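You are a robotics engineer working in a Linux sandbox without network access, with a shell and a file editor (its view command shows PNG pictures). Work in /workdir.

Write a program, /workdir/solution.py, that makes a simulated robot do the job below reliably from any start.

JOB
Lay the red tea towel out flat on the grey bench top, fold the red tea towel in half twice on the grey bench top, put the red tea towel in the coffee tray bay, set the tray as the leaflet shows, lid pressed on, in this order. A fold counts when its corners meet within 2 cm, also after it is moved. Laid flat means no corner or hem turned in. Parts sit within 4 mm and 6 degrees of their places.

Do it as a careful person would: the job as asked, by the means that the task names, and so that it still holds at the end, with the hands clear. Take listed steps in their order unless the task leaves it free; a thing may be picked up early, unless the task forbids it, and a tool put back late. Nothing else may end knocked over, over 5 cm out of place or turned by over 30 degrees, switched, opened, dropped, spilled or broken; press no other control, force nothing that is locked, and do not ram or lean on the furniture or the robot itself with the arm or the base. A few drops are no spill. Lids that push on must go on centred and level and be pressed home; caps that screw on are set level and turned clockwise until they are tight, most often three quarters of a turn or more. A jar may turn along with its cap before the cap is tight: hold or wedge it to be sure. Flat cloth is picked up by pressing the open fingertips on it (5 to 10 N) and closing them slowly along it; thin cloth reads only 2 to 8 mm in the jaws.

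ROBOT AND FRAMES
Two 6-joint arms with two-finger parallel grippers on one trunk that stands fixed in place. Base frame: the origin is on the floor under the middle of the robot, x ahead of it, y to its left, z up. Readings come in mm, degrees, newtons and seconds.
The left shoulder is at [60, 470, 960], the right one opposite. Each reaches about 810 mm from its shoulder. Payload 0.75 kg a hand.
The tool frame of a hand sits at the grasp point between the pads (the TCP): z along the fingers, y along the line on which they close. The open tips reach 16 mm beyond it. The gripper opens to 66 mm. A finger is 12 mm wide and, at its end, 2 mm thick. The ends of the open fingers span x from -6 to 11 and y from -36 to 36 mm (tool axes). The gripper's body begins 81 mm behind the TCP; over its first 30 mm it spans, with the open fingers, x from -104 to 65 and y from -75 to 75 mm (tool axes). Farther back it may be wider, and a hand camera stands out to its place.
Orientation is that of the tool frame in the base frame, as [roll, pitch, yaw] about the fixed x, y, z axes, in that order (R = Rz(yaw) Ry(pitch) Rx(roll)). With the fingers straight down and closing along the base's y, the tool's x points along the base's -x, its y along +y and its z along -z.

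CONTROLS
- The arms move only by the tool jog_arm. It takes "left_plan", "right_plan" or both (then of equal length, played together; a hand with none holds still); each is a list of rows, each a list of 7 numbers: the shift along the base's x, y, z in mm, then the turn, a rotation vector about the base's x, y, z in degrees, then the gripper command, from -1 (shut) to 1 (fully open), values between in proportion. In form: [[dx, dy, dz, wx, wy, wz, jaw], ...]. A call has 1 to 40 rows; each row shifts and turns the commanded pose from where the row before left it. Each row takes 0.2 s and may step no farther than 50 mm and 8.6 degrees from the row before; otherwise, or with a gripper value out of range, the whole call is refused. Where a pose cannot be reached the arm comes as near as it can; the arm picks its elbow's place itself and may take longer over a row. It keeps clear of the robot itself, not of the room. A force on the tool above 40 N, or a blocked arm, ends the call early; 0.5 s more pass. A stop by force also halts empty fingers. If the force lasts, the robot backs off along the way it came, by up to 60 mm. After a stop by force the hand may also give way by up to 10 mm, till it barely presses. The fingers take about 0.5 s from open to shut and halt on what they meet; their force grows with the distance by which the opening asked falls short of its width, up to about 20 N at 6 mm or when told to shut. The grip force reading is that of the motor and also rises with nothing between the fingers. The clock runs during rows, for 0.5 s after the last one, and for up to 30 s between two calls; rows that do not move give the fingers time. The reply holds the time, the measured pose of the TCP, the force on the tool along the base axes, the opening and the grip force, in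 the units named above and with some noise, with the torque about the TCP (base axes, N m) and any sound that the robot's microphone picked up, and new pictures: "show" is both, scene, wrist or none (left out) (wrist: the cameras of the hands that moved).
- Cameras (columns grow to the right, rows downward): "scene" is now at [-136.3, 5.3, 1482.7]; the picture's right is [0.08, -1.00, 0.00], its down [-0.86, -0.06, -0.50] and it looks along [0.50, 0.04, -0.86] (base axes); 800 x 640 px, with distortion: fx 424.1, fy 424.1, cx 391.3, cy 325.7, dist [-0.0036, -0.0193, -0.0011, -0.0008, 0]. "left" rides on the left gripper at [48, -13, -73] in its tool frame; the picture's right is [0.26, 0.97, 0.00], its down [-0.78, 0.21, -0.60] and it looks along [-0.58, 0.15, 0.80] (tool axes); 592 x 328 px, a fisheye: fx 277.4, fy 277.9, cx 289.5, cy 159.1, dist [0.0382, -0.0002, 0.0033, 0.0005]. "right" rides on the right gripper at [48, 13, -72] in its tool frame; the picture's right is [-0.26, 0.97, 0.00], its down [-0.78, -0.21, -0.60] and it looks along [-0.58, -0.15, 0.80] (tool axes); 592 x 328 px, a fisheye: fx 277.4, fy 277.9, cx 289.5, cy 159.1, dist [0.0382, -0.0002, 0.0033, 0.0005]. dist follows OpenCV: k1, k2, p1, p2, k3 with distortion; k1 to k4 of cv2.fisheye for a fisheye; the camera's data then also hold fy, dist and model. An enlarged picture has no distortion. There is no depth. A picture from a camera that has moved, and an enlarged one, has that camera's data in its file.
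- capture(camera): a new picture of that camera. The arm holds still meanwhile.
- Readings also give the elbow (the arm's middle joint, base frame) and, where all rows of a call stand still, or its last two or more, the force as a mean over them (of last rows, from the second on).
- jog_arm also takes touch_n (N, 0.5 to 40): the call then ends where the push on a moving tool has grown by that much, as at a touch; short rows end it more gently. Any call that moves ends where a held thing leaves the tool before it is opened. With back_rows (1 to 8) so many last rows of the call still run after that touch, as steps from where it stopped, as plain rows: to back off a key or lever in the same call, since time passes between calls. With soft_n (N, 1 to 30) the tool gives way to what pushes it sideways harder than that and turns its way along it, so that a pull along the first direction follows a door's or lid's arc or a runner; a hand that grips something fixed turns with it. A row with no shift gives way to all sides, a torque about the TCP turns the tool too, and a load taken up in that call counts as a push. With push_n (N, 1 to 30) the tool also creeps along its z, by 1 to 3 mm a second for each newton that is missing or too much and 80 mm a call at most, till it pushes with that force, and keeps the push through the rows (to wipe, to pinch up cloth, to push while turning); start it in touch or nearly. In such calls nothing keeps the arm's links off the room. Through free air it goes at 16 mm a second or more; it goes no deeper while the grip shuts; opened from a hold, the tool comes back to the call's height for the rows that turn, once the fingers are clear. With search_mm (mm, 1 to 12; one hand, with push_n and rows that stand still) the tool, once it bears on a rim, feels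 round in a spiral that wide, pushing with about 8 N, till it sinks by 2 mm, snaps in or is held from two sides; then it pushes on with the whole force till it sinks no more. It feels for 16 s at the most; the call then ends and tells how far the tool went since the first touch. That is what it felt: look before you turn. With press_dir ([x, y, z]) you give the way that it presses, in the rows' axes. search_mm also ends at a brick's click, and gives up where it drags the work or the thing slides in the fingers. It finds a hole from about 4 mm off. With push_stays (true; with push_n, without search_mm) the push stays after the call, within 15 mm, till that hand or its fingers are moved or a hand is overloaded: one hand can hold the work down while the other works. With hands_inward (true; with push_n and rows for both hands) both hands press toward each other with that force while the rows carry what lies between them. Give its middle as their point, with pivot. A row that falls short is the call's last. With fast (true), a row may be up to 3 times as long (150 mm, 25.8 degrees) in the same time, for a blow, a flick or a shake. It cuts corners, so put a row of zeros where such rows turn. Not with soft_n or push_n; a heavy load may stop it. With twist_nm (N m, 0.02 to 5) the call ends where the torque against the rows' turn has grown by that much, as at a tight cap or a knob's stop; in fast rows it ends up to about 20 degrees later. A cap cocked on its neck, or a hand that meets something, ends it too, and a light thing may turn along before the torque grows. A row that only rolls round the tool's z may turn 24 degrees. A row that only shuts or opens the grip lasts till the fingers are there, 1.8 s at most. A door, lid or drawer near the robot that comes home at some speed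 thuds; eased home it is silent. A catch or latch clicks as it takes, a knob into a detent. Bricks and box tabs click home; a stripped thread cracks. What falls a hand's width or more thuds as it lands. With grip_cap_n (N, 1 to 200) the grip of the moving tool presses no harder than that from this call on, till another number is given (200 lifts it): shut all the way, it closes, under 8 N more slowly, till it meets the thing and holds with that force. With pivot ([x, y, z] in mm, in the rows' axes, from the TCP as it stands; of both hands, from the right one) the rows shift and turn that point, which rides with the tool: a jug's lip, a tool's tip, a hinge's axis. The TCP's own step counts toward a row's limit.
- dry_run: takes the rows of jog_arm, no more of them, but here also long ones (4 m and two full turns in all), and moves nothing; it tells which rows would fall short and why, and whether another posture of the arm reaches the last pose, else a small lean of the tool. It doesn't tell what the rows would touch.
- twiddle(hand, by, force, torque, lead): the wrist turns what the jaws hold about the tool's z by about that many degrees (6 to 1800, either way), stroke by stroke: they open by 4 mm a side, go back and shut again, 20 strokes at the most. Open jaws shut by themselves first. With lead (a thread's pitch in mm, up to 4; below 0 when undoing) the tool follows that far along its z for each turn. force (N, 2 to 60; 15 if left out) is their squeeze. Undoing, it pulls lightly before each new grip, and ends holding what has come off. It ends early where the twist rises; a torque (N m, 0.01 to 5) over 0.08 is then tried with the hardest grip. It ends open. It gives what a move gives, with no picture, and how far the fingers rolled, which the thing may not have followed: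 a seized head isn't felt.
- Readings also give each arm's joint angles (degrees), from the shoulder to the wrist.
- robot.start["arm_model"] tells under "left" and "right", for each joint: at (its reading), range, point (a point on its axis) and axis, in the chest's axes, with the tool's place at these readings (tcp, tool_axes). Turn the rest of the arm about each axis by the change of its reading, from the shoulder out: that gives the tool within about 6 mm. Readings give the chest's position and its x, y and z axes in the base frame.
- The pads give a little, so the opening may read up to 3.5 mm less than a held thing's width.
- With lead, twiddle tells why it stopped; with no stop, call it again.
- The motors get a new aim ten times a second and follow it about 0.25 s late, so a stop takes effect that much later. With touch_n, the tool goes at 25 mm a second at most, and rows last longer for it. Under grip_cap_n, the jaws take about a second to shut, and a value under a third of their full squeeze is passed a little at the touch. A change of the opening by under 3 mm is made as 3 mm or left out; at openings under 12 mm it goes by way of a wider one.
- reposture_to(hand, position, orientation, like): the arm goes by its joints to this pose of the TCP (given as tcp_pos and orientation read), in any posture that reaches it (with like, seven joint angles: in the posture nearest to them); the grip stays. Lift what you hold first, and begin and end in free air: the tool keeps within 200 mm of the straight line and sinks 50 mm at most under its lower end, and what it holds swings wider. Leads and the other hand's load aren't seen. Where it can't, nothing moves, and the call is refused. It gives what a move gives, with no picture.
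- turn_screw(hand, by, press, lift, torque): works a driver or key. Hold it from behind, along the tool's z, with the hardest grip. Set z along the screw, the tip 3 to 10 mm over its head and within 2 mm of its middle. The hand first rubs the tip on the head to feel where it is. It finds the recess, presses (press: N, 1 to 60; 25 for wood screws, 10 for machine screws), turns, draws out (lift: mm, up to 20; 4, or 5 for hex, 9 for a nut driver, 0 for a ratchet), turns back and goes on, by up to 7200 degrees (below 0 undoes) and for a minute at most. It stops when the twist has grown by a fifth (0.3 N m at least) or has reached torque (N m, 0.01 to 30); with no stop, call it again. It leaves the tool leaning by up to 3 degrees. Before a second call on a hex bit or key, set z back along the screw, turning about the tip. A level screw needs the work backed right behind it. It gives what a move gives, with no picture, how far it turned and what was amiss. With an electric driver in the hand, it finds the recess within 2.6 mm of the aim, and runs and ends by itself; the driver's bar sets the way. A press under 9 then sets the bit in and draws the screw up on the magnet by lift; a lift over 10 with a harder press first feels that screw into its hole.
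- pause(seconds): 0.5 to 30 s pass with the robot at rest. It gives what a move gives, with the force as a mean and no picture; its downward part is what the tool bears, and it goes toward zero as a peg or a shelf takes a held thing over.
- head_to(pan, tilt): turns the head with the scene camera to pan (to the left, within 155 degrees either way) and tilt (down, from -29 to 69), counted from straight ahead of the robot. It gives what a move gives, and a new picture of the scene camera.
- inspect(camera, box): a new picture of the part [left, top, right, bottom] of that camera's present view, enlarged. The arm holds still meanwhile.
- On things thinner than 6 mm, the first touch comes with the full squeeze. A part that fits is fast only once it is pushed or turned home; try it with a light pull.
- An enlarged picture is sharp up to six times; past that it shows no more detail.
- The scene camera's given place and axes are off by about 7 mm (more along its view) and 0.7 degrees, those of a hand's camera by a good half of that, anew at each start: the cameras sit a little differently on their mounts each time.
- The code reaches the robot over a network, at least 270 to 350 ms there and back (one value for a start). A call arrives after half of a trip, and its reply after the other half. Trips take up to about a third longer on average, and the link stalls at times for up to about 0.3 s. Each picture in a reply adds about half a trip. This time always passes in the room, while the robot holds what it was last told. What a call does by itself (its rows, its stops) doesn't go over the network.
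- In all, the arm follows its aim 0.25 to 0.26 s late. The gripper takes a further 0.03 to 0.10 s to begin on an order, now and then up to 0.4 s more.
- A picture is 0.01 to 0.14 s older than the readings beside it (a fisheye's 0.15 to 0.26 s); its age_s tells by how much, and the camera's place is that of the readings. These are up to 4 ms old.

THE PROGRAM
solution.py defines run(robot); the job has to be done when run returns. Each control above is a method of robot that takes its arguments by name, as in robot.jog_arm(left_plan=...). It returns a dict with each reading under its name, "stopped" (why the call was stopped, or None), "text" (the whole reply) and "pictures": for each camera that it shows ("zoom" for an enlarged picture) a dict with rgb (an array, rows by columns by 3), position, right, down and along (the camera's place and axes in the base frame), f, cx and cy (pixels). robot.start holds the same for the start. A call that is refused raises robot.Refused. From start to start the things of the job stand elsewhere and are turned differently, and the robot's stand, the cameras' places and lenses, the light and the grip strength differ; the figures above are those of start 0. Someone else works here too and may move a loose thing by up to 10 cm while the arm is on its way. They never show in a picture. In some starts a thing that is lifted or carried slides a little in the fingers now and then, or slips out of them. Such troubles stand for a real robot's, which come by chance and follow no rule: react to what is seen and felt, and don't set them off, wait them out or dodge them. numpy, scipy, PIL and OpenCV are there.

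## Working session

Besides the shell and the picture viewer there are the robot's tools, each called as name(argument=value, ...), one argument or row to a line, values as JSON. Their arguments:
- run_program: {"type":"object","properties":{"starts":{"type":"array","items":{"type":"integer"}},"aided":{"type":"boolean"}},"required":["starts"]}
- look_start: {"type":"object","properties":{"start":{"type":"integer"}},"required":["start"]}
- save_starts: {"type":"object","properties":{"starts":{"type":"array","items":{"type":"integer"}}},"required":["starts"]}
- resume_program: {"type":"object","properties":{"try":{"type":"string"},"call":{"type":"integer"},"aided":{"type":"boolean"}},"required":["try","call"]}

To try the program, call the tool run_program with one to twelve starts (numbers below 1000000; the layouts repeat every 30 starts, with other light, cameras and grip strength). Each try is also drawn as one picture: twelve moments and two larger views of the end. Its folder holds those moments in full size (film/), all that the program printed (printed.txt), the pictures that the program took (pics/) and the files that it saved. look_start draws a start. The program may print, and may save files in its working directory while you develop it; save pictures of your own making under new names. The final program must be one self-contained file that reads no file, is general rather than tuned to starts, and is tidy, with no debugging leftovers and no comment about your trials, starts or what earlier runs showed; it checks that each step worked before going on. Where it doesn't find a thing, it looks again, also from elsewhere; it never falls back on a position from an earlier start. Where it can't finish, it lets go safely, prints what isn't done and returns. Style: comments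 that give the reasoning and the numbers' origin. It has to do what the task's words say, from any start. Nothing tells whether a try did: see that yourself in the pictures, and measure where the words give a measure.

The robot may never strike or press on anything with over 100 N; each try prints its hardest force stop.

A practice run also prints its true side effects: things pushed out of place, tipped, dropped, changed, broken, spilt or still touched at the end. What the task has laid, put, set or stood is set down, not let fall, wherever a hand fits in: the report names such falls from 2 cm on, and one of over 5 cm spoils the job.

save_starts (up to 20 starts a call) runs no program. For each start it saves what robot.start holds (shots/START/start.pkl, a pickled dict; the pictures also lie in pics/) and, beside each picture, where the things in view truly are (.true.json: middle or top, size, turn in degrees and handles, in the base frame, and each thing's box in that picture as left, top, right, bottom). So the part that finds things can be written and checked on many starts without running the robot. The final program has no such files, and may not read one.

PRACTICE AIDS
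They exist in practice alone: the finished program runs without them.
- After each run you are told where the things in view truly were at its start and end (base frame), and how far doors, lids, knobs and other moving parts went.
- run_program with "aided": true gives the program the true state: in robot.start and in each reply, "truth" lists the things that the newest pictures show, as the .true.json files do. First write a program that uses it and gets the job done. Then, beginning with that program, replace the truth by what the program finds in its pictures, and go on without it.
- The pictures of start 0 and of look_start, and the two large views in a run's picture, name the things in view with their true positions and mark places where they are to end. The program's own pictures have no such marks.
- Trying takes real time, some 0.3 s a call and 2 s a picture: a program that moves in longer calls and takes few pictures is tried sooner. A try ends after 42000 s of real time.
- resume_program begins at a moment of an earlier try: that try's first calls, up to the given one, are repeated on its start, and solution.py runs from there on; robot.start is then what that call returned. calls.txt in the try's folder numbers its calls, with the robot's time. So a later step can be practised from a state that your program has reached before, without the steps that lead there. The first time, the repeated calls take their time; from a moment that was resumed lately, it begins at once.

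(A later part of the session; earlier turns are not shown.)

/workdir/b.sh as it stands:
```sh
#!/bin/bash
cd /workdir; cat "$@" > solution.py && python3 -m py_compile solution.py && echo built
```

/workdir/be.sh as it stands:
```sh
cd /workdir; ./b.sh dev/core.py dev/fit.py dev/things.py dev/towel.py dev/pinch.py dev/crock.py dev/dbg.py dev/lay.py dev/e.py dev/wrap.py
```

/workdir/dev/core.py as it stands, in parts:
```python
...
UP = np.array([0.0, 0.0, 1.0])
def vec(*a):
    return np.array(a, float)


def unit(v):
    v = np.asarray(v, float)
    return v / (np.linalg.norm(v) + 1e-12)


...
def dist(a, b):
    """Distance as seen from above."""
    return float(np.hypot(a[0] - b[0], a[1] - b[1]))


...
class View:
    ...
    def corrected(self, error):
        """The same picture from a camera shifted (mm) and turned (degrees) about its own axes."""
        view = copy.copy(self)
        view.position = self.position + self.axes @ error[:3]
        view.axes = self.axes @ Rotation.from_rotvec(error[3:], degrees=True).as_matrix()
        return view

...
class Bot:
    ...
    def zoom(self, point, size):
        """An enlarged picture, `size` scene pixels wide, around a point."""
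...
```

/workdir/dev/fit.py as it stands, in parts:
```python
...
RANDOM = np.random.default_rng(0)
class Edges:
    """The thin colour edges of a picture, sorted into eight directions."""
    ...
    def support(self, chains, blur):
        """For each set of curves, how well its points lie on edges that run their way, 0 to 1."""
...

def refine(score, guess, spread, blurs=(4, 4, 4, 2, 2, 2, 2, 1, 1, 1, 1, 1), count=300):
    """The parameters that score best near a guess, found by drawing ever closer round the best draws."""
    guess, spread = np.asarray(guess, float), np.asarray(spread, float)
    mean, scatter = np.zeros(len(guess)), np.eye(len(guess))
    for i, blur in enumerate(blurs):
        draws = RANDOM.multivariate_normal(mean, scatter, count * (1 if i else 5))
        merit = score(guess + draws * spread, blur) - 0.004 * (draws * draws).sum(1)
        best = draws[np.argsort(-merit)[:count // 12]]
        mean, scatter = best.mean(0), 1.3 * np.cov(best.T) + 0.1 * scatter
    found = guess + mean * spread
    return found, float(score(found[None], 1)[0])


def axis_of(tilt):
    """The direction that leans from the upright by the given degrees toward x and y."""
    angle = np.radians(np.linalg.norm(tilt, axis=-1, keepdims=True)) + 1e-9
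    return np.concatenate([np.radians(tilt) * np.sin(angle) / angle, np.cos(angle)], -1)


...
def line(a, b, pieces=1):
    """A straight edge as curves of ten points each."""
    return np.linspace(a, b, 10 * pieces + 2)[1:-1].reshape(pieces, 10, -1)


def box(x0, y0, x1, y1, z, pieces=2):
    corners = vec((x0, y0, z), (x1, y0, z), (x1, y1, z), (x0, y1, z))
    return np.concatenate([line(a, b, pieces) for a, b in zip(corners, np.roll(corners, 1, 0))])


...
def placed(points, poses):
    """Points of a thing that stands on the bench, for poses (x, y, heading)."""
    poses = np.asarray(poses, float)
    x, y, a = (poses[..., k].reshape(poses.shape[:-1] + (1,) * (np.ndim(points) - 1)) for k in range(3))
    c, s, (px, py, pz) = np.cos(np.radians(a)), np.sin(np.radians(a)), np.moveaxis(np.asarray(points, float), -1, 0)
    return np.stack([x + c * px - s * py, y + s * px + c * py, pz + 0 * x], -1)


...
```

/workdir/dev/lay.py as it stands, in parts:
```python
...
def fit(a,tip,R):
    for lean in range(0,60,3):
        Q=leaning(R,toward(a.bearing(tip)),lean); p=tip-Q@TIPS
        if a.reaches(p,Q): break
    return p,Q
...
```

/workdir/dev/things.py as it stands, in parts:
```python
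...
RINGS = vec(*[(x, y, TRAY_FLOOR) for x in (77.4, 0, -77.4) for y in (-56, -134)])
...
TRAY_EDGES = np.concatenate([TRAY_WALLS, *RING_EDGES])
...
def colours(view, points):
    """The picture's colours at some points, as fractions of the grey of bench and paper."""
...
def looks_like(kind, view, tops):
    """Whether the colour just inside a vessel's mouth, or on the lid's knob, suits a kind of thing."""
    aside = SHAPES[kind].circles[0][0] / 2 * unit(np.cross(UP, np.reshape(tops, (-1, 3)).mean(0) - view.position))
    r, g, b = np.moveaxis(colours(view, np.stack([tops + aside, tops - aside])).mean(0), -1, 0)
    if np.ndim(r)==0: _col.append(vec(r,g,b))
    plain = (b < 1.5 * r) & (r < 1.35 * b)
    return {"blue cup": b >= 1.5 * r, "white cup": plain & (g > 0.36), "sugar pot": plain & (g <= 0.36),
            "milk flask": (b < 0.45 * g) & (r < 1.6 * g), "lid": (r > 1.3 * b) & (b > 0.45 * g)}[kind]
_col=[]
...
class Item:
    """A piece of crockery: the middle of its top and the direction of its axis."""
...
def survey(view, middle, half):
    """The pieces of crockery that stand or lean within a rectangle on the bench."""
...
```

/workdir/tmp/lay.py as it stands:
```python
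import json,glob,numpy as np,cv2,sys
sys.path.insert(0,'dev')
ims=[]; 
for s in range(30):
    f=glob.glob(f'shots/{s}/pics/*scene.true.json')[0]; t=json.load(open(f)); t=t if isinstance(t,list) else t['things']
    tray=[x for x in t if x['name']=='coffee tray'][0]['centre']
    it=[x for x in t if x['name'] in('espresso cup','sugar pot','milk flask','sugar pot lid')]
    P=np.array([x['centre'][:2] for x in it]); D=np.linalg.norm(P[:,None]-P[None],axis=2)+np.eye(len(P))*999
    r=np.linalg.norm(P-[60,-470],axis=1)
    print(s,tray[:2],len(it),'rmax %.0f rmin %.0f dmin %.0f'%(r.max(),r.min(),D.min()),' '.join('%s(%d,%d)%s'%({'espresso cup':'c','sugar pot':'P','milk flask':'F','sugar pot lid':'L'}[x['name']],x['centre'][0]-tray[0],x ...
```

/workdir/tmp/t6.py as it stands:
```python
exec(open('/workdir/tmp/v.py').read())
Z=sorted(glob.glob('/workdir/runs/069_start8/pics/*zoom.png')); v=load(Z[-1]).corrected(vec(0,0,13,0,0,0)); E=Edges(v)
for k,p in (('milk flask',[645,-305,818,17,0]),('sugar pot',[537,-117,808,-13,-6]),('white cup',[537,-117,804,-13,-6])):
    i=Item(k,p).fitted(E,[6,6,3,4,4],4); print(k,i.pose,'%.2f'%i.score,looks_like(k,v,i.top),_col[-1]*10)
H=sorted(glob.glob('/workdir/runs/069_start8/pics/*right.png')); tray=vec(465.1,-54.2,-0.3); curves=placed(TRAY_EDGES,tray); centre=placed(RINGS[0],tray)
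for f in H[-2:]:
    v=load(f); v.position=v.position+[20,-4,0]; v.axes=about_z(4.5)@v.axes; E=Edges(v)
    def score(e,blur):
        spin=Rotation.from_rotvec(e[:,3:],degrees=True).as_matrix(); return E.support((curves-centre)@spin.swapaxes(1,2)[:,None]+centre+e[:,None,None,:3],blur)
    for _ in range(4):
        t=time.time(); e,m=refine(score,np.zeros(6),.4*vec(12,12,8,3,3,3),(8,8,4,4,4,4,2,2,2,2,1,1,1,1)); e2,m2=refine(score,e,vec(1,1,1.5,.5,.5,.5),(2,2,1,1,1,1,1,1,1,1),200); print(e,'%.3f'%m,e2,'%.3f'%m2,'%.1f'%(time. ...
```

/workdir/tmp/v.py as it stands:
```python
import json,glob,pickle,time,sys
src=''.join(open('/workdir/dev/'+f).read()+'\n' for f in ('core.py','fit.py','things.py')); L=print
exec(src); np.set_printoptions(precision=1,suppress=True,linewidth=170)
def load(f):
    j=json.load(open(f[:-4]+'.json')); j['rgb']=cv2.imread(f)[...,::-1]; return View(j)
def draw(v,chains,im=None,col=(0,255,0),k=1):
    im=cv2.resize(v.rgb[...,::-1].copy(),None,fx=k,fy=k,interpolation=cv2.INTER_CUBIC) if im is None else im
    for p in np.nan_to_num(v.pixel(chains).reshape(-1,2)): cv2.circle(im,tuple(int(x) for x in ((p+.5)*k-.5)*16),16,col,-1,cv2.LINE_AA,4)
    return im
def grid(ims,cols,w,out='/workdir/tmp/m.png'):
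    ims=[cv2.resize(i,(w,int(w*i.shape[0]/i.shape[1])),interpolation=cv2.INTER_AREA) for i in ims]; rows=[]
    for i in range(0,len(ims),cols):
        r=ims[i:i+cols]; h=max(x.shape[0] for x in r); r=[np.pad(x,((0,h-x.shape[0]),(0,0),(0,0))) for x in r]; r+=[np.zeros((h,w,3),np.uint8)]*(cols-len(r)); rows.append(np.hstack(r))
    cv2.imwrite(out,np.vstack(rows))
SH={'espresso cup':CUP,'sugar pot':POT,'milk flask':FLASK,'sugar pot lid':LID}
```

```bash
cd /workdir; python3 - <<'E'
s=open('dev/fit.py').read()
i=s.index('def refine'); j=s.index('def axis_of')
s=s[:i]+'''def refine(score, guess, spread, blur=4):
    """The parameters that score best near a guess, and their score.

    Each round draws new ones along the steps that paid in the last, on ever less blurred edges."""
    guess, spread = np.asarray(guess, float), np.asarray(spread, float)
    mean, scatter = np.zeros(len(guess)), np.eye(len(guess))
    rounds = [b for b in (8, 4, 2, 2, 1, 1) if b <= blur for _ in range(len(guess))]
    for i, blur in enumerate(rounds):
        draws = RANDOM.multivariate_normal(mean, scatter, 120 if i else 1000)
        merit = score(guess + draws * spread, blur) - 0.003 * (draws * draws).sum(1)
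        steps = draws[np.argsort(-merit)[:15]] - mean
        mean, scatter = mean + steps.mean(0), 0.8 * steps.T @ steps / len(steps) + 0.25 * scatter
    found = guess + mean * spread
    return found, float(score(found[None], 1)[0])


'''+s[j:]
open('dev/fit.py','w').write(s)
s=open('tmp/t6.py').read()
s=s[:s.index("    for _ in range(4):")]+'''    for k in (.4,.4,1,1,1):
        t=time.time(); e,m=refine(score,np.zeros(6),k*vec(12,12,8,3,3,3),8); print(e,'%.3f'%m,'%.1f'%(time.time()-t))
def g(v,i):
    a=unit(np.cross(UP,i.top-v.position)); return np.array([colours(v,np.array([i.top+s*k*a for s in(-1,1)]))[:,1].mean() for k in (0,12,18)])*100
print(g(v:=load(Z[-1]).corrected(vec(0,0,13,0,0,0)),Item('sugar pot',[534.7,-117.8,809.1,0,0])))
for s in (0,8,15,20,22):
    d=f'/workdir/runs/067_start{s}'; T=pickle.load(open(d+'/truth.pkl','rb')); c=vec(*[x for x in T if x['name']=='coffee tray'][0]['centre']); v=load(sorted(glob.glob(d+'/pics/*zoom.png'))[0]); t=time.time()
    print(' | '.join('%s %.2f t%d %s'%(i.kind[:2],i.score,i.tilt,g(v,i).astype(int) if i.kind[0] in 'ws' else '') for i in survey(v,c[:2]+[20,-300],(260,180))),'%.1f'%(time.time()-t))
'''
open('tmp/t6.py','w').write(s)
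s=open('dev/things.py').read().replace('"milk flask": (b < 0.45 * g) & (r < 1.6 * g), "lid": (r > 1.3 * b) & (b > 0.45 * g)','"milk flask": (b < 0.62 * g) & (r < 1.6 * g), "lid": (r > 1.25 * b) & (b > 0.45 * g)'); open('dev/things.py','w').write(s)
E
python3 tmp/t6.py
```

```text
milk flask [ 647.  -309.1  819.    17.7   -1.1] 0.45 True [8.7 7.1 3.5]
sugar pot [ 531.8 -117.3  812.1   -9.4   -8.6] 0.61 False [3.9 4.  4.3]
white cup [ 545.4 -119.3  799.6   -8.6   -7.4] 0.58 True [3.7 3.8 4.1]
[4.6 0.7 6.7 0.8 0.6 0.7] 0.317 0.4
[4.6 0.6 6.7 0.9 0.6 0.7] 0.316 0.3
[ 4.8 -1.5 -3.  -3.5  1.1  0.4] 0.239 0.3
[ 5.4 -2.5 -0.9 -1.7 -1.5  0. ] 0.217 0.3
[4.7 1.3 7.8 0.8 0.2 1. ] 0.317 0.3
[ 3.4 -2.9 -2.2 -3.  -0.6  1.2] 0.196 0.4
[ 3.4 -2.6 -2.8 -3.4  0.4  0.8] 0.202 0.3
[ 3.1 -1.3  0.8 -2.8 -2.3  2. ] 0.200 0.3
[ 3.8 -3.  -2.9 -3.8 -0.6  0.8] 0.195 0.3
[ 3.4 -0.9 -0.2 -3.6 -2.4  2. ] 0.203 0.4
[54.8 40.7 28.3]
wh 0.72 t0 [50 53 64] | bl 0.65 t1  | wh 0.64 t18 [52 54 61] | su 0.57 t1 [40 35 24] | li 0.53 t4  | bl 0.53 t0  2.8
wh 0.73 t1 [61 60 61] | bl 0.66 t1  | wh 0.65 t1 [57 56 63] | su 0.62 t1 [39 29 20] | bl 0.60 t1  | li 0.49 t15  | mi 0.47 t20  2.8
wh 0.76 t1 [65 66 65] | wh 0.69 t15 [66 68 71] | su 0.64 t0 [38 25 18] | bl 0.61 t0  | bl 0.59 t1  | li 0.48 t19  | mi 0.46 t0  2.7
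wh 0.74 t0 [57 57 59] | bl 0.61 t0  | su 0.60 t2 [35 28 17] | wh 0.60 t15 [63 65 70] | bl 0.57 t1  | li 0.49 t18  | mi 0.43 t2  2.8
wh 0.72 t1 [58 58 58] | bl 0.61 t1  | su 0.59 t3 [34 25 17] | wh 0.58 t2 [54 53 57] | li 0.57 t14  | bl 0.53 t17  | mi 0.46 t4  2.8
```

```bash
cd /workdir; cat > tmp/t7.py <<'E'
exec(open('/workdir/tmp/v.py').read())
S=[]
for r in ('068','069'):
    for f in sorted(glob.glob(f'/workdir/runs/{r}_start8/pics/*right.png'))[-2:]: S.append((f,vec(445,-50,0),0))
for s in (0,15,20,22):
    d=f'/workdir/runs/067_start{s}'; c=[x for x in pickle.load(open(d+'/truth.pkl','rb')) if x['name']=='coffee tray'][0]['centre']; S.append((sorted(glob.glob(d+'/pics/*right.png'))[-2],vec(*c[:2],0),2))
def A(score,g): return max((refine(score,g,vec(12,12,8,3,3,3),8) for _ in range(6)),key=lambda r:r[1])
def B(score,g):
    b=refine(score,g,vec(12,12,8,3,3,3),8)
    for k in range(5): b=max(b,refine(score,b[0]+RANDOM.normal(size=6)*vec(1.5,1.5,6,2,2,.5),vec(2,2,2,1,1,.7),2),key=lambda r:r[1])
    return b
def C(score,g):
    b=refine(score,g,vec(12,12,8,3,3,3),8)
    for k in range(5): b=max(b,refine(score,b[0],vec(2,2,5,2,2,.7),2),key=lambda r:r[1])
    return b
for f,tray,k in S:
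    v=load(f); E=Edges(v); out=[]
    for name in ('plain','low'):
        M=TRAY_EDGES if name=='plain' else np.concatenate([TRAY_EDGES,box(-123,-180,123,180,745.5,3),*[line((-120,y,745.5),(120,y,745.5),2) for y in (-12,-18)]])
        curves=placed(M,tray); centre=placed(RINGS[k],tray)
        def score(e,blur):
            spin=Rotation.from_rotvec(e[:,3:],degrees=True).as_matrix(); return E.support((curves-centre)@spin.swapaxes(1,2)[:,None]+centre+e[:,None,None,:3],blur)
        R={m.__name__:[m(score,RANDOM.normal(size=6)*vec(6,6,2,0,0,0)) for _ in range(3)] for m in (A,B,C)}; best=max(sum(R.values(),[]),key=lambda r:r[1])
        print(name,best[0],'%.2f'%best[1],{m:[round(float(dist(e,best[0])),1) for e,s in r] for m,r in R.items()})
E
time python3 tmp/t7.py
```

```text
plain [ 4.7  3.3  7.   0.7  0.6 -4. ] 0.33 {'A': [0.0, 0.0, 0.0], 'B': [0.1, 0.1, 0.1], 'C': [0.0, 0.0, 0.0]}
low [ 4.7  3.2  7.1  0.8  0.6 -4. ] 0.33 {'A': [0.4, 0.0, 0.1], 'B': [0.1, 0.5, 0.1], 'C': [0.0, 0.0, 0.0]}
plain [ 2.  -0.7 -2.  -4.1 -1.6 -2.5] 0.21 {'A': [1.3, 0.9, 0.7], 'B': [0.0, 1.3, 0.9], 'C': [0.0, 0.6, 0.2]}
low [ 5.7  1.5  8.1  0.5  0.3 -3.9] 0.28 {'A': [0.0, 2.8, 0.0], 'B': [0.0, 0.0, 3.9], 'C': [0.0, 0.0, 0.0]}
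plain [ 4.6  3.7  8.   0.7  0.2 -3.8] 0.32 {'A': [0.5, 2.3, 0.1], 'B': [4.0, 0.0, 0.0], 'C': [0.0, 0.0, 0.0]}
low [ 4.6  3.6  8.1  0.8  0.2 -3.9] 0.32 {'A': [0.1, 0.0, 0.1], 'B': [0.1, 0.1, 0.1], 'C': [0.0, 0.0, 0.1]}
plain [ 1.   2.3  4.5 -0.3  0.3 -2.3] 0.23 {'A': [1.3, 2.9, 1.1], 'B': [0.0, 0.3, 3.5], 'C': [2.5, 3.7, 1.6]}
low [ 5.4  1.2  7.4  0.6  0.6 -4.1] 0.28 {'A': [0.2, 0.0, 0.0], 'B': [0.3, 0.0, 0.0], 'C': [0.0, 0.2, 0.0]}
plain [-1.7  8.2 -2.9  2.3  0.8 -1.2] 0.48 {'A': [0.0, 0.1, 0.0], 'B': [0.1, 0.0, 0.0], 'C': [0.0, 0.0, 0.0]}
low [-1.7  8.3 -2.8  2.4  0.9 -1.2] 0.45 {'A': [0.0, 0.1, 0.0], 'B': [0.0, 0.2, 0.1], 'C': [0.0, 0.0, 0.0]}
plain [-3.2 -2.1 -4.8  0.3  0.9 -1.1] 0.53 {'A': [0.0, 0.0, 0.0], 'B': [0.0, 0.1, 0.1], 'C': [0.0, 0.0, 0.0]}
low [-3.2 -2.1 -4.6  0.3  1.  -1.2] 0.48 {'A': [0.0, 0.0, 0.0], 'B': [0.0, 0.0, 0.0], 'C': [0.0, 0.0, 0.0]}
plain [ 7.4  1.2 -0.3 -1.9 -1.7 -1.3] 0.49 {'A': [0.0, 0.0, 0.0], 'B': [0.0, 0.0, 0.0], 'C': [0.0, 0.0, 0.0]}
low [ 7.4  1.3 -0.2 -1.9 -1.6 -1.3] 0.45 {'A': [0.0, 0.0, 0.0], 'B': [0.0, 0.0, 0.0], 'C': [0.0, 0.0, 0.0]}
plain [-1.7  4.7  8.7  1.6  0.3 -1.1] 0.53 {'A': [0.8, 0.8, 0.8], 'B': [0.8, 0.8, 0.1], 'C': [0.0, 0.0, 0.0]}
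low [-1.6  4.7  9.   1.8  0.5 -1.2] 0.48 {'A': [0.0, 0.0, 0.0], 'B': [0.0, 0.0, 0.0], 'C': [0.0, 0.0, 0.0]}
real	4m57.323s
user	4m50.356s
sys	0m7.943s
```

```bash
cd /workdir && cat be.sh && wc -l dev/*.py && cat dev/core.py
```

```text
cd /workdir; ./b.sh dev/core.py dev/fit.py dev/things.py dev/towel.py dev/pinch.py dev/crock.py dev/dbg.py dev/lay.py dev/e.py dev/wrap.py
  348 dev/core.py
  224 dev/crock.py
   38 dev/dbg.py
    6 dev/e.py
  142 dev/fit.py
  155 dev/lay.py
  163 dev/lib0.py
   90 dev/pinch.py
  111 dev/things.py
  169 dev/towel.py
  150 dev/towel_old.py
   46 dev/vis.py
    5 dev/wrap.py
 1647 total
import copy

import cv2
import numpy as np
from scipy import ndimage
from scipy.optimize import least_squares, linear_sum_assignment
from scipy.spatial import cKDTree
from scipy.spatial.transform import Rotation

# ---------------------------------------------------------------------------
# Geometry (mm, degrees, base frame)
# ---------------------------------------------------------------------------

UP = np.array([0.0, 0.0, 1.0])


def vec(*a):
    return np.array(a, float)


def unit(v):
    v = np.asarray(v, float)
    return v / (np.linalg.norm(v) + 1e-12)


def flat(v):
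    return vec(v[0], v[1], 0)


def at_height(p, z):
    return vec(p[0], p[1], z)


def dist(a, b):
    """Distance as seen from above."""
    return float(np.hypot(a[0] - b[0], a[1] - b[1]))


def heading(v):
    return float(np.degrees(np.arctan2(v[1], v[0])))


def toward(deg):
    return vec(np.cos(np.radians(deg)), np.sin(np.radians(deg)), 0)


def wrap(deg):
    return (deg + 180) % 360 - 180


def turn(axis, deg):
    return Rotation.from_rotvec(unit(axis) * deg, degrees=True).as_matrix()


def about_y(deg):
    return turn([0, 1, 0], deg)


def about_z(deg):
    return turn(UP, deg)


def rotation_vector(R):
    return Rotation.from_matrix(R).as_rotvec(degrees=True)


def between(R0, R1, t):
    return Rotation.from_rotvec(rotation_vector(R1 @ R0.T) * t, degrees=True).as_matrix() @ R0


def down(camera_side):
    """Fingers straight down, the hand camera (tool x) toward the given heading."""
    return about_z(camera_side + 180) @ about_y(180)


def leaning(R, way, deg):
    """R with the fingertips swung toward the horizontal direction `way`."""
    return turn(np.cross(flat(way), UP), deg) @ R


# ---------------------------------------------------------------------------
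# Cameras
# ---------------------------------------------------------------------------

class View:
    """One picture with the geometry of the camera that took it."""

    def __init__(self, pic):
        self.rgb = np.ascontiguousarray(pic["rgb"])
        self.position = np.array(pic["position"], float)
        self.axes = np.column_stack([pic["right"], pic["down"], pic["along"]]).astype(float)
        self.f = vec(pic["f"], pic.get("fy", pic["f"]))
        self.centre = vec(pic["cx"], pic["cy"])
        self.k = np.array(pic.get("dist", np.zeros(5)), float)
        self.fisheye = pic.get("model") == "fisheye"

    def corrected(self, error):
        """The same picture from a camera shifted (mm) and turned (degrees) about its own axes."""
        view = copy.copy(self)
        view.position = self.position + self.axes @ error[:3]
        view.axes = self.axes @ Rotation.from_rotvec(error[3:], degrees=True).as_matrix()
        return view

    def _bend(self, xy):
        x, y = xy[..., 0], xy[..., 1]
        k1, k2, p1, p2, k3 = self.k
        r2 = x * x + y * y
        s = 1 + r2 * (k1 + r2 * (k2 + r2 * k3))
        return np.stack([x * s + 2 * p1 * x * y + p2 * (r2 + 2 * x * x),
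                         y * s + p1 * (r2 + 2 * y * y) + 2 * p2 * x * y], -1)

    def _spread(self, t):
        return 1 + sum(k * t ** (2 * i + 2) for i, k in enumerate(self.k))

    def pixel(self, points):
        d = (np.asarray(points, float) - self.position) @ self.axes
        if self.fisheye:
            r = np.hypot(d[..., 0], d[..., 1]) + 1e-9
            t = np.arctan2(r, d[..., 2])
            xy = d[..., :2] * (t * self._spread(t) / r)[..., None]
        else:
            xy = self._bend(d[..., :2] / np.maximum(d[..., 2:], 1e-3))
        return self.centre + self.f * xy

    def ray(self, uv):
        seen = (np.asarray(uv, float) - self.centre) / self.f
        if self.fisheye:
            r = np.linalg.norm(seen, axis=-1, keepdims=True) + 1e-9
            t = r
            for _ in range(6):
                t = r / self._spread(t)
            d = np.concatenate([seen / r * np.sin(t), np.cos(t)], -1)
        else:
            xy = seen
            for _ in range(6):
                xy = xy + seen - self._bend(xy)
            d = np.concatenate([xy, np.ones_like(xy[..., :1])], -1)
            d /= np.linalg.norm(d, axis=-1, keepdims=True)
        return d @ self.axes.T

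    def on_level(self, uv, z):
        d = self.ray(uv)
        return self.position + d * ((z - self.position[2]) / np.minimum(d[..., 2], -1e-3))[..., None]


# ---------------------------------------------------------------------------
# Arms
# ---------------------------------------------------------------------------

# Link lengths and the upper arm's crank, as robot.start["arm_model"] gives them.
UPPER_ARM, FOREARM, HAND, CRANK = 305.9, 300.0, 200.0, 11.31
TIP = 16.0          # the fingertips reach this far beyond the TCP
TIPS = vec(4, 0, TIP)
# Outline of a finger's end as its camera sees it (tool axes, y from the jaw's face), measured in a hand picture.
FINGER = np.array([[13.2, 8.5, -4], [9, 1, TIP], [9, 0.3, TIP], [-1, 0.3, TIP], [-5.4, 0.3, -9]])
FULL_WIDTH = 66.0
# Half the play that friction leaves between aim and reading in waist, shoulder and elbow.
PLAY = vec(0.25, 0.58, 0.48)


class Arm:
    """One arm. Every move is planned from the measured pose, with the joints' play taken up."""

    def __init__(self, bot, name):
        self.bot, self.name = bot, name
        self.side = 1 if name == "left" else -1
        self.shoulder = vec(60, 470 * self.side, 960)
        self.slack = np.zeros(3)    # the side of its play on which each joint rests, -1 to 1
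        self.press = 0.0            # how far the command lies below a surface that the hand bears on
        self.jaw = 1.0 if self.width > 30 else -1.0
        self.camera_error = np.zeros(6)

    p = property(lambda self: np.array(self.bot.now[self.name + "_tcp_pos"], float))
    R = property(lambda self: Rotation.from_euler("xyz", self.bot.now[self.name + "_orientation"], degrees=True).as_matrix())
    tips = property(lambda self: self.p + self.R @ TIPS)
    width = property(lambda self: self.bot.now[self.name + "_gripper_width"])
    force = property(lambda self: np.array(self.bot.now[self.name + "_ft_force"], float))

    def bearing(self, p):
        return heading(np.asarray(p) - self.shoulder)

    def radial(self, p, pitch, roll=0):
        """The tool in the arm's own plane: pitch 0 is level, 90 down; roll 0 has the camera below."""
        return about_z(self.bearing(p)) @ about_y(90 + pitch) @ about_z(roll)

    def joints(self, p, R):
        """Waist, shoulder, elbow, forearm roll, wrist pitch and wrist roll for a pose."""
        w = p - HAND * R[:, 2] - self.shoulder
        d = min(np.linalg.norm(w), UPPER_ARM + FOREARM - 0.01)
        lift = np.degrees(np.arccos((UPPER_ARM ** 2 + d * d - FOREARM ** 2) / (2 * UPPER_ARM * d)))
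        bend = np.degrees(np.arccos((d * d - UPPER_ARM ** 2 - FOREARM ** 2) / (2 * UPPER_ARM * FOREARM)))
        waist = heading(w)
        shoulder = np.degrees(np.arctan2(np.hypot(w[0], w[1]), w[2])) - lift - CRANK
        M = (about_z(waist) @ about_y(shoulder + bend + CRANK)).T @ R
        pitch, roll = np.degrees(np.arccos(np.clip(M[2, 2], -1, 1))), heading(M[:, 2])
        N = (about_z(roll) @ about_y(pitch)).T @ M
        return vec(waist, shoulder, bend + CRANK, roll, pitch, heading(N[:, 0]))

    def pose(self, q):
        waist = about_z(q[0])
        fore = waist @ about_y(q[1] + q[2])
        R = fore @ about_z(q[3]) @ about_y(q[4]) @ about_z(q[5])
        upper = waist @ about_y(q[1] + CRANK)
        return self.shoulder + UPPER_ARM * upper[:, 2] + FOREARM * fore[:, 2] + HAND * R[:, 2], R

    def reaches(self, p, R):
        """True with a few degrees in hand at the shoulder (70), elbow and wrist (126, 175) limits."""
        q = self.joints(p, R)
        return q[1] < 66 and q[2] > 28 and abs(q[3]) < 168 and 8 < q[4] < 121 and abs(q[5]) < 168

    def _aim(self, p, R, slack):
        """The command that brings the arm to rest at a pose, given its sag and its play."""
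        q = self.joints(p, R)
        q[:3] += vec(0, -0.0022 * dist(p, self.shoulder), -0.5) + PLAY * slack
        return self.pose(q)

    def aims(self, way):
        """Commands for the present pose and for each (p, R) of a way."""
        p0, R0 = self.p, self.R
        out = [self._aim(p0 - self.press * UP, R0, self.slack)]
        self.press = 0.0
        for p, R in way:
            p, R = np.asarray(p, float), R0 if R is None else R
            t = 1 - min(1.0, 15 / (np.linalg.norm(p - p0) + 1e-6))
            change = (self.joints(p, R) - self.joints(p0 + (p - p0) * t, between(R0, R, t)))[:3]
            self.slack = np.where(np.abs(change) > 0.09, np.sign(change), self.slack)
            out.append(self._aim(p, R, self.slack))
            p0, R0 = p, R
        return out

    def arc(self, p, R, n=8, start=None):
        """Waypoints along which all joints turn evenly, so that the wrist never flips."""
        q0, q1 = self.joints(*(start or (self.p, self.R))), self.joints(p, R)
        return [self.pose(q0 + (q1 - q0) * t) for t in np.linspace(0, 1, n + 1)[1:]]

    def move(self, *way, **how):
        return self.bot.move({self: way}, **how)

    def go(self, p, R=None, **how):
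        return self.move((p, R), **how)

    def bear(self, p, R, **how):
        """Aim at a pose below a surface: the soft arm then presses with about 1.3 N for each mm."""
        reply = self.go(p, R, **how)
        self.press = 0.0 if reply["stopped"] else max(0.0, self.p[2] - p[2])
        return reply

    def settle(self, p, R, within=1.5, tries=4, **how):
        """Go to a pose and correct until the reading agrees with it."""
        for _ in range(tries):
            self.go(p, R, **how)
            if np.linalg.norm(self.p - p) < within:
                break

    def rows(self, rows, **options):
        self.jaw = rows[-1][6]
        return self.bot.call("jog_arm", **{self.name + "_plan": np.array(rows, float).tolist()}, **options)

    def grip(self, width, **options):
        return self.rows([[0, 0, 0, 0, 0, 0, jaw_for(width)]], **options)

    def swing(self, p, R, **how):
        return self.move(*self.arc(p, R), **how)

    def look(self):
        return View(self.bot.call("capture", camera=self.name)["pictures"][self.name]).corrected(self.camera_error)

    def calibrate(self):
        """Find the open fingertips in the hand's picture and put its camera right by them.

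        The fingers are dark, so this needs something lighter behind them; it tells whether that was so."""
        self.camera_error = np.zeros(6)
        view = self.look()
        light = np.log(cv2.GaussianBlur(view.rgb.max(2).astype(np.float32), (0, 0), 0.7) + 10)
        points, seen, search = [], [], 26
        for side in (-1, 1):
            outline = self.p + ((FINGER + [0, self.width / 2, 0]) * [1, side, 1]) @ self.R.T
            uv = view.pixel(outline)
            left, top = origin = np.floor(uv.min(0)).astype(int) - 5
            columns, rows = np.ceil(uv.max(0)).astype(int) + 6 - origin
            edge = np.zeros((rows, columns), np.float32)
            for a, b in zip(uv[:-1], uv[1:]):
                outward = 1.5 * side * unit([a[1] - b[1], b[0] - a[0]])
                for point in np.linspace(a, b, 2 * int(np.linalg.norm(b - a)) + 2):
                    for sign in (1, -1):
                        edge[tuple(np.round(point + sign * outward - origin).astype(int)[::-1])] += sign
            window = light[top - search:top + rows + search, left - search:left + columns + search]
            _, contrast, _, at = cv2.minMaxLoc(cv2.matchTemplate(window, edge / edge.clip(0).sum(), cv2.TM_CCORR))
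            if contrast < 0.4:
                return False
            points.append(outline[2])
            seen.append(uv[2] + at - search)
        likely = vec(2.5, 2.5, 4, 0.35, 0.35, 0.35)     # the size of the mount's errors, as specified
        self.camera_error = least_squares(
            lambda e: np.concatenate([(view.corrected(e).pixel(points) - seen).ravel(), e / likely]), np.zeros(6)).x
        return True


def jaw_for(width):
    return float(np.clip(2 * width / FULL_WIDTH - 1, -1, 1))


class Bot:
    """The robot with its latest readings."""

    def __init__(self, robot):
        self.robot = robot
        self.now = dict(robot.start)
        self.scene = View(robot.start["pictures"]["scene"]) if "scene" in robot.start.get("pictures", {}) else None
        self.scene_error = np.zeros(6)
        self.left, self.right = Arm(self, "left"), Arm(self, "right")

    def call(self, control, **arguments):
        reply = getattr(self.robot, control)(**arguments)
        self.now.update(reply)
        if "scene" in reply.get("pictures", {}):
            self.scene = View(reply["pictures"]["scene"]).corrected(self.scene_error)
        return reply

    def move(self, ways, step=35, twist=7.5, width=None, **options):
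        """Move one arm or both in step through their waypoints; `step` is mm per 0.2 s row."""
        aims = {arm: arm.aims(way) for arm, way in ways.items()}
        plans = {arm: [] for arm in ways}
        for i in range(len(next(iter(ways.values())))):
            legs = {arm: np.concatenate([a[i + 1][0] - a[i][0], rotation_vector(a[i + 1][1] @ a[i][1].T)])
                    for arm, a in aims.items()}
            n = int(np.ceil(max(max(np.linalg.norm(leg[:3]) / step, np.linalg.norm(leg[3:]) / twist, 1)
                                for leg in legs.values())))
            for arm, leg in legs.items():
                if width is not None:
                    arm.jaw = jaw_for(width)
                plans[arm] += [(leg / n).tolist() + [arm.jaw]] * n
        for first in range(0, len(next(iter(plans.values()))), 40):
            reply = self.call("jog_arm", **{arm.name + "_plan": rows[first:first + 40] for arm, rows in plans.items()},
                              **options)
            if reply["stopped"]:
                break
        return reply

    def zoom(self, point, size):
        """An enlarged picture, `size` scene pixels wide, around a point."""
        rows, columns = self.scene.rgb.shape[:2]
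        half = np.minimum(vec(size, 0.8 * size), vec(columns, rows)) / 2
        middle = np.clip(self.scene.pixel(point), half, vec(columns, rows) - half)
        box = [int(a) for a in (*(middle - half), *(middle + half))]
        return View(self.call("inspect", camera="scene", box=box)["pictures"]["zoom"]).corrected(self.scene_error)
```

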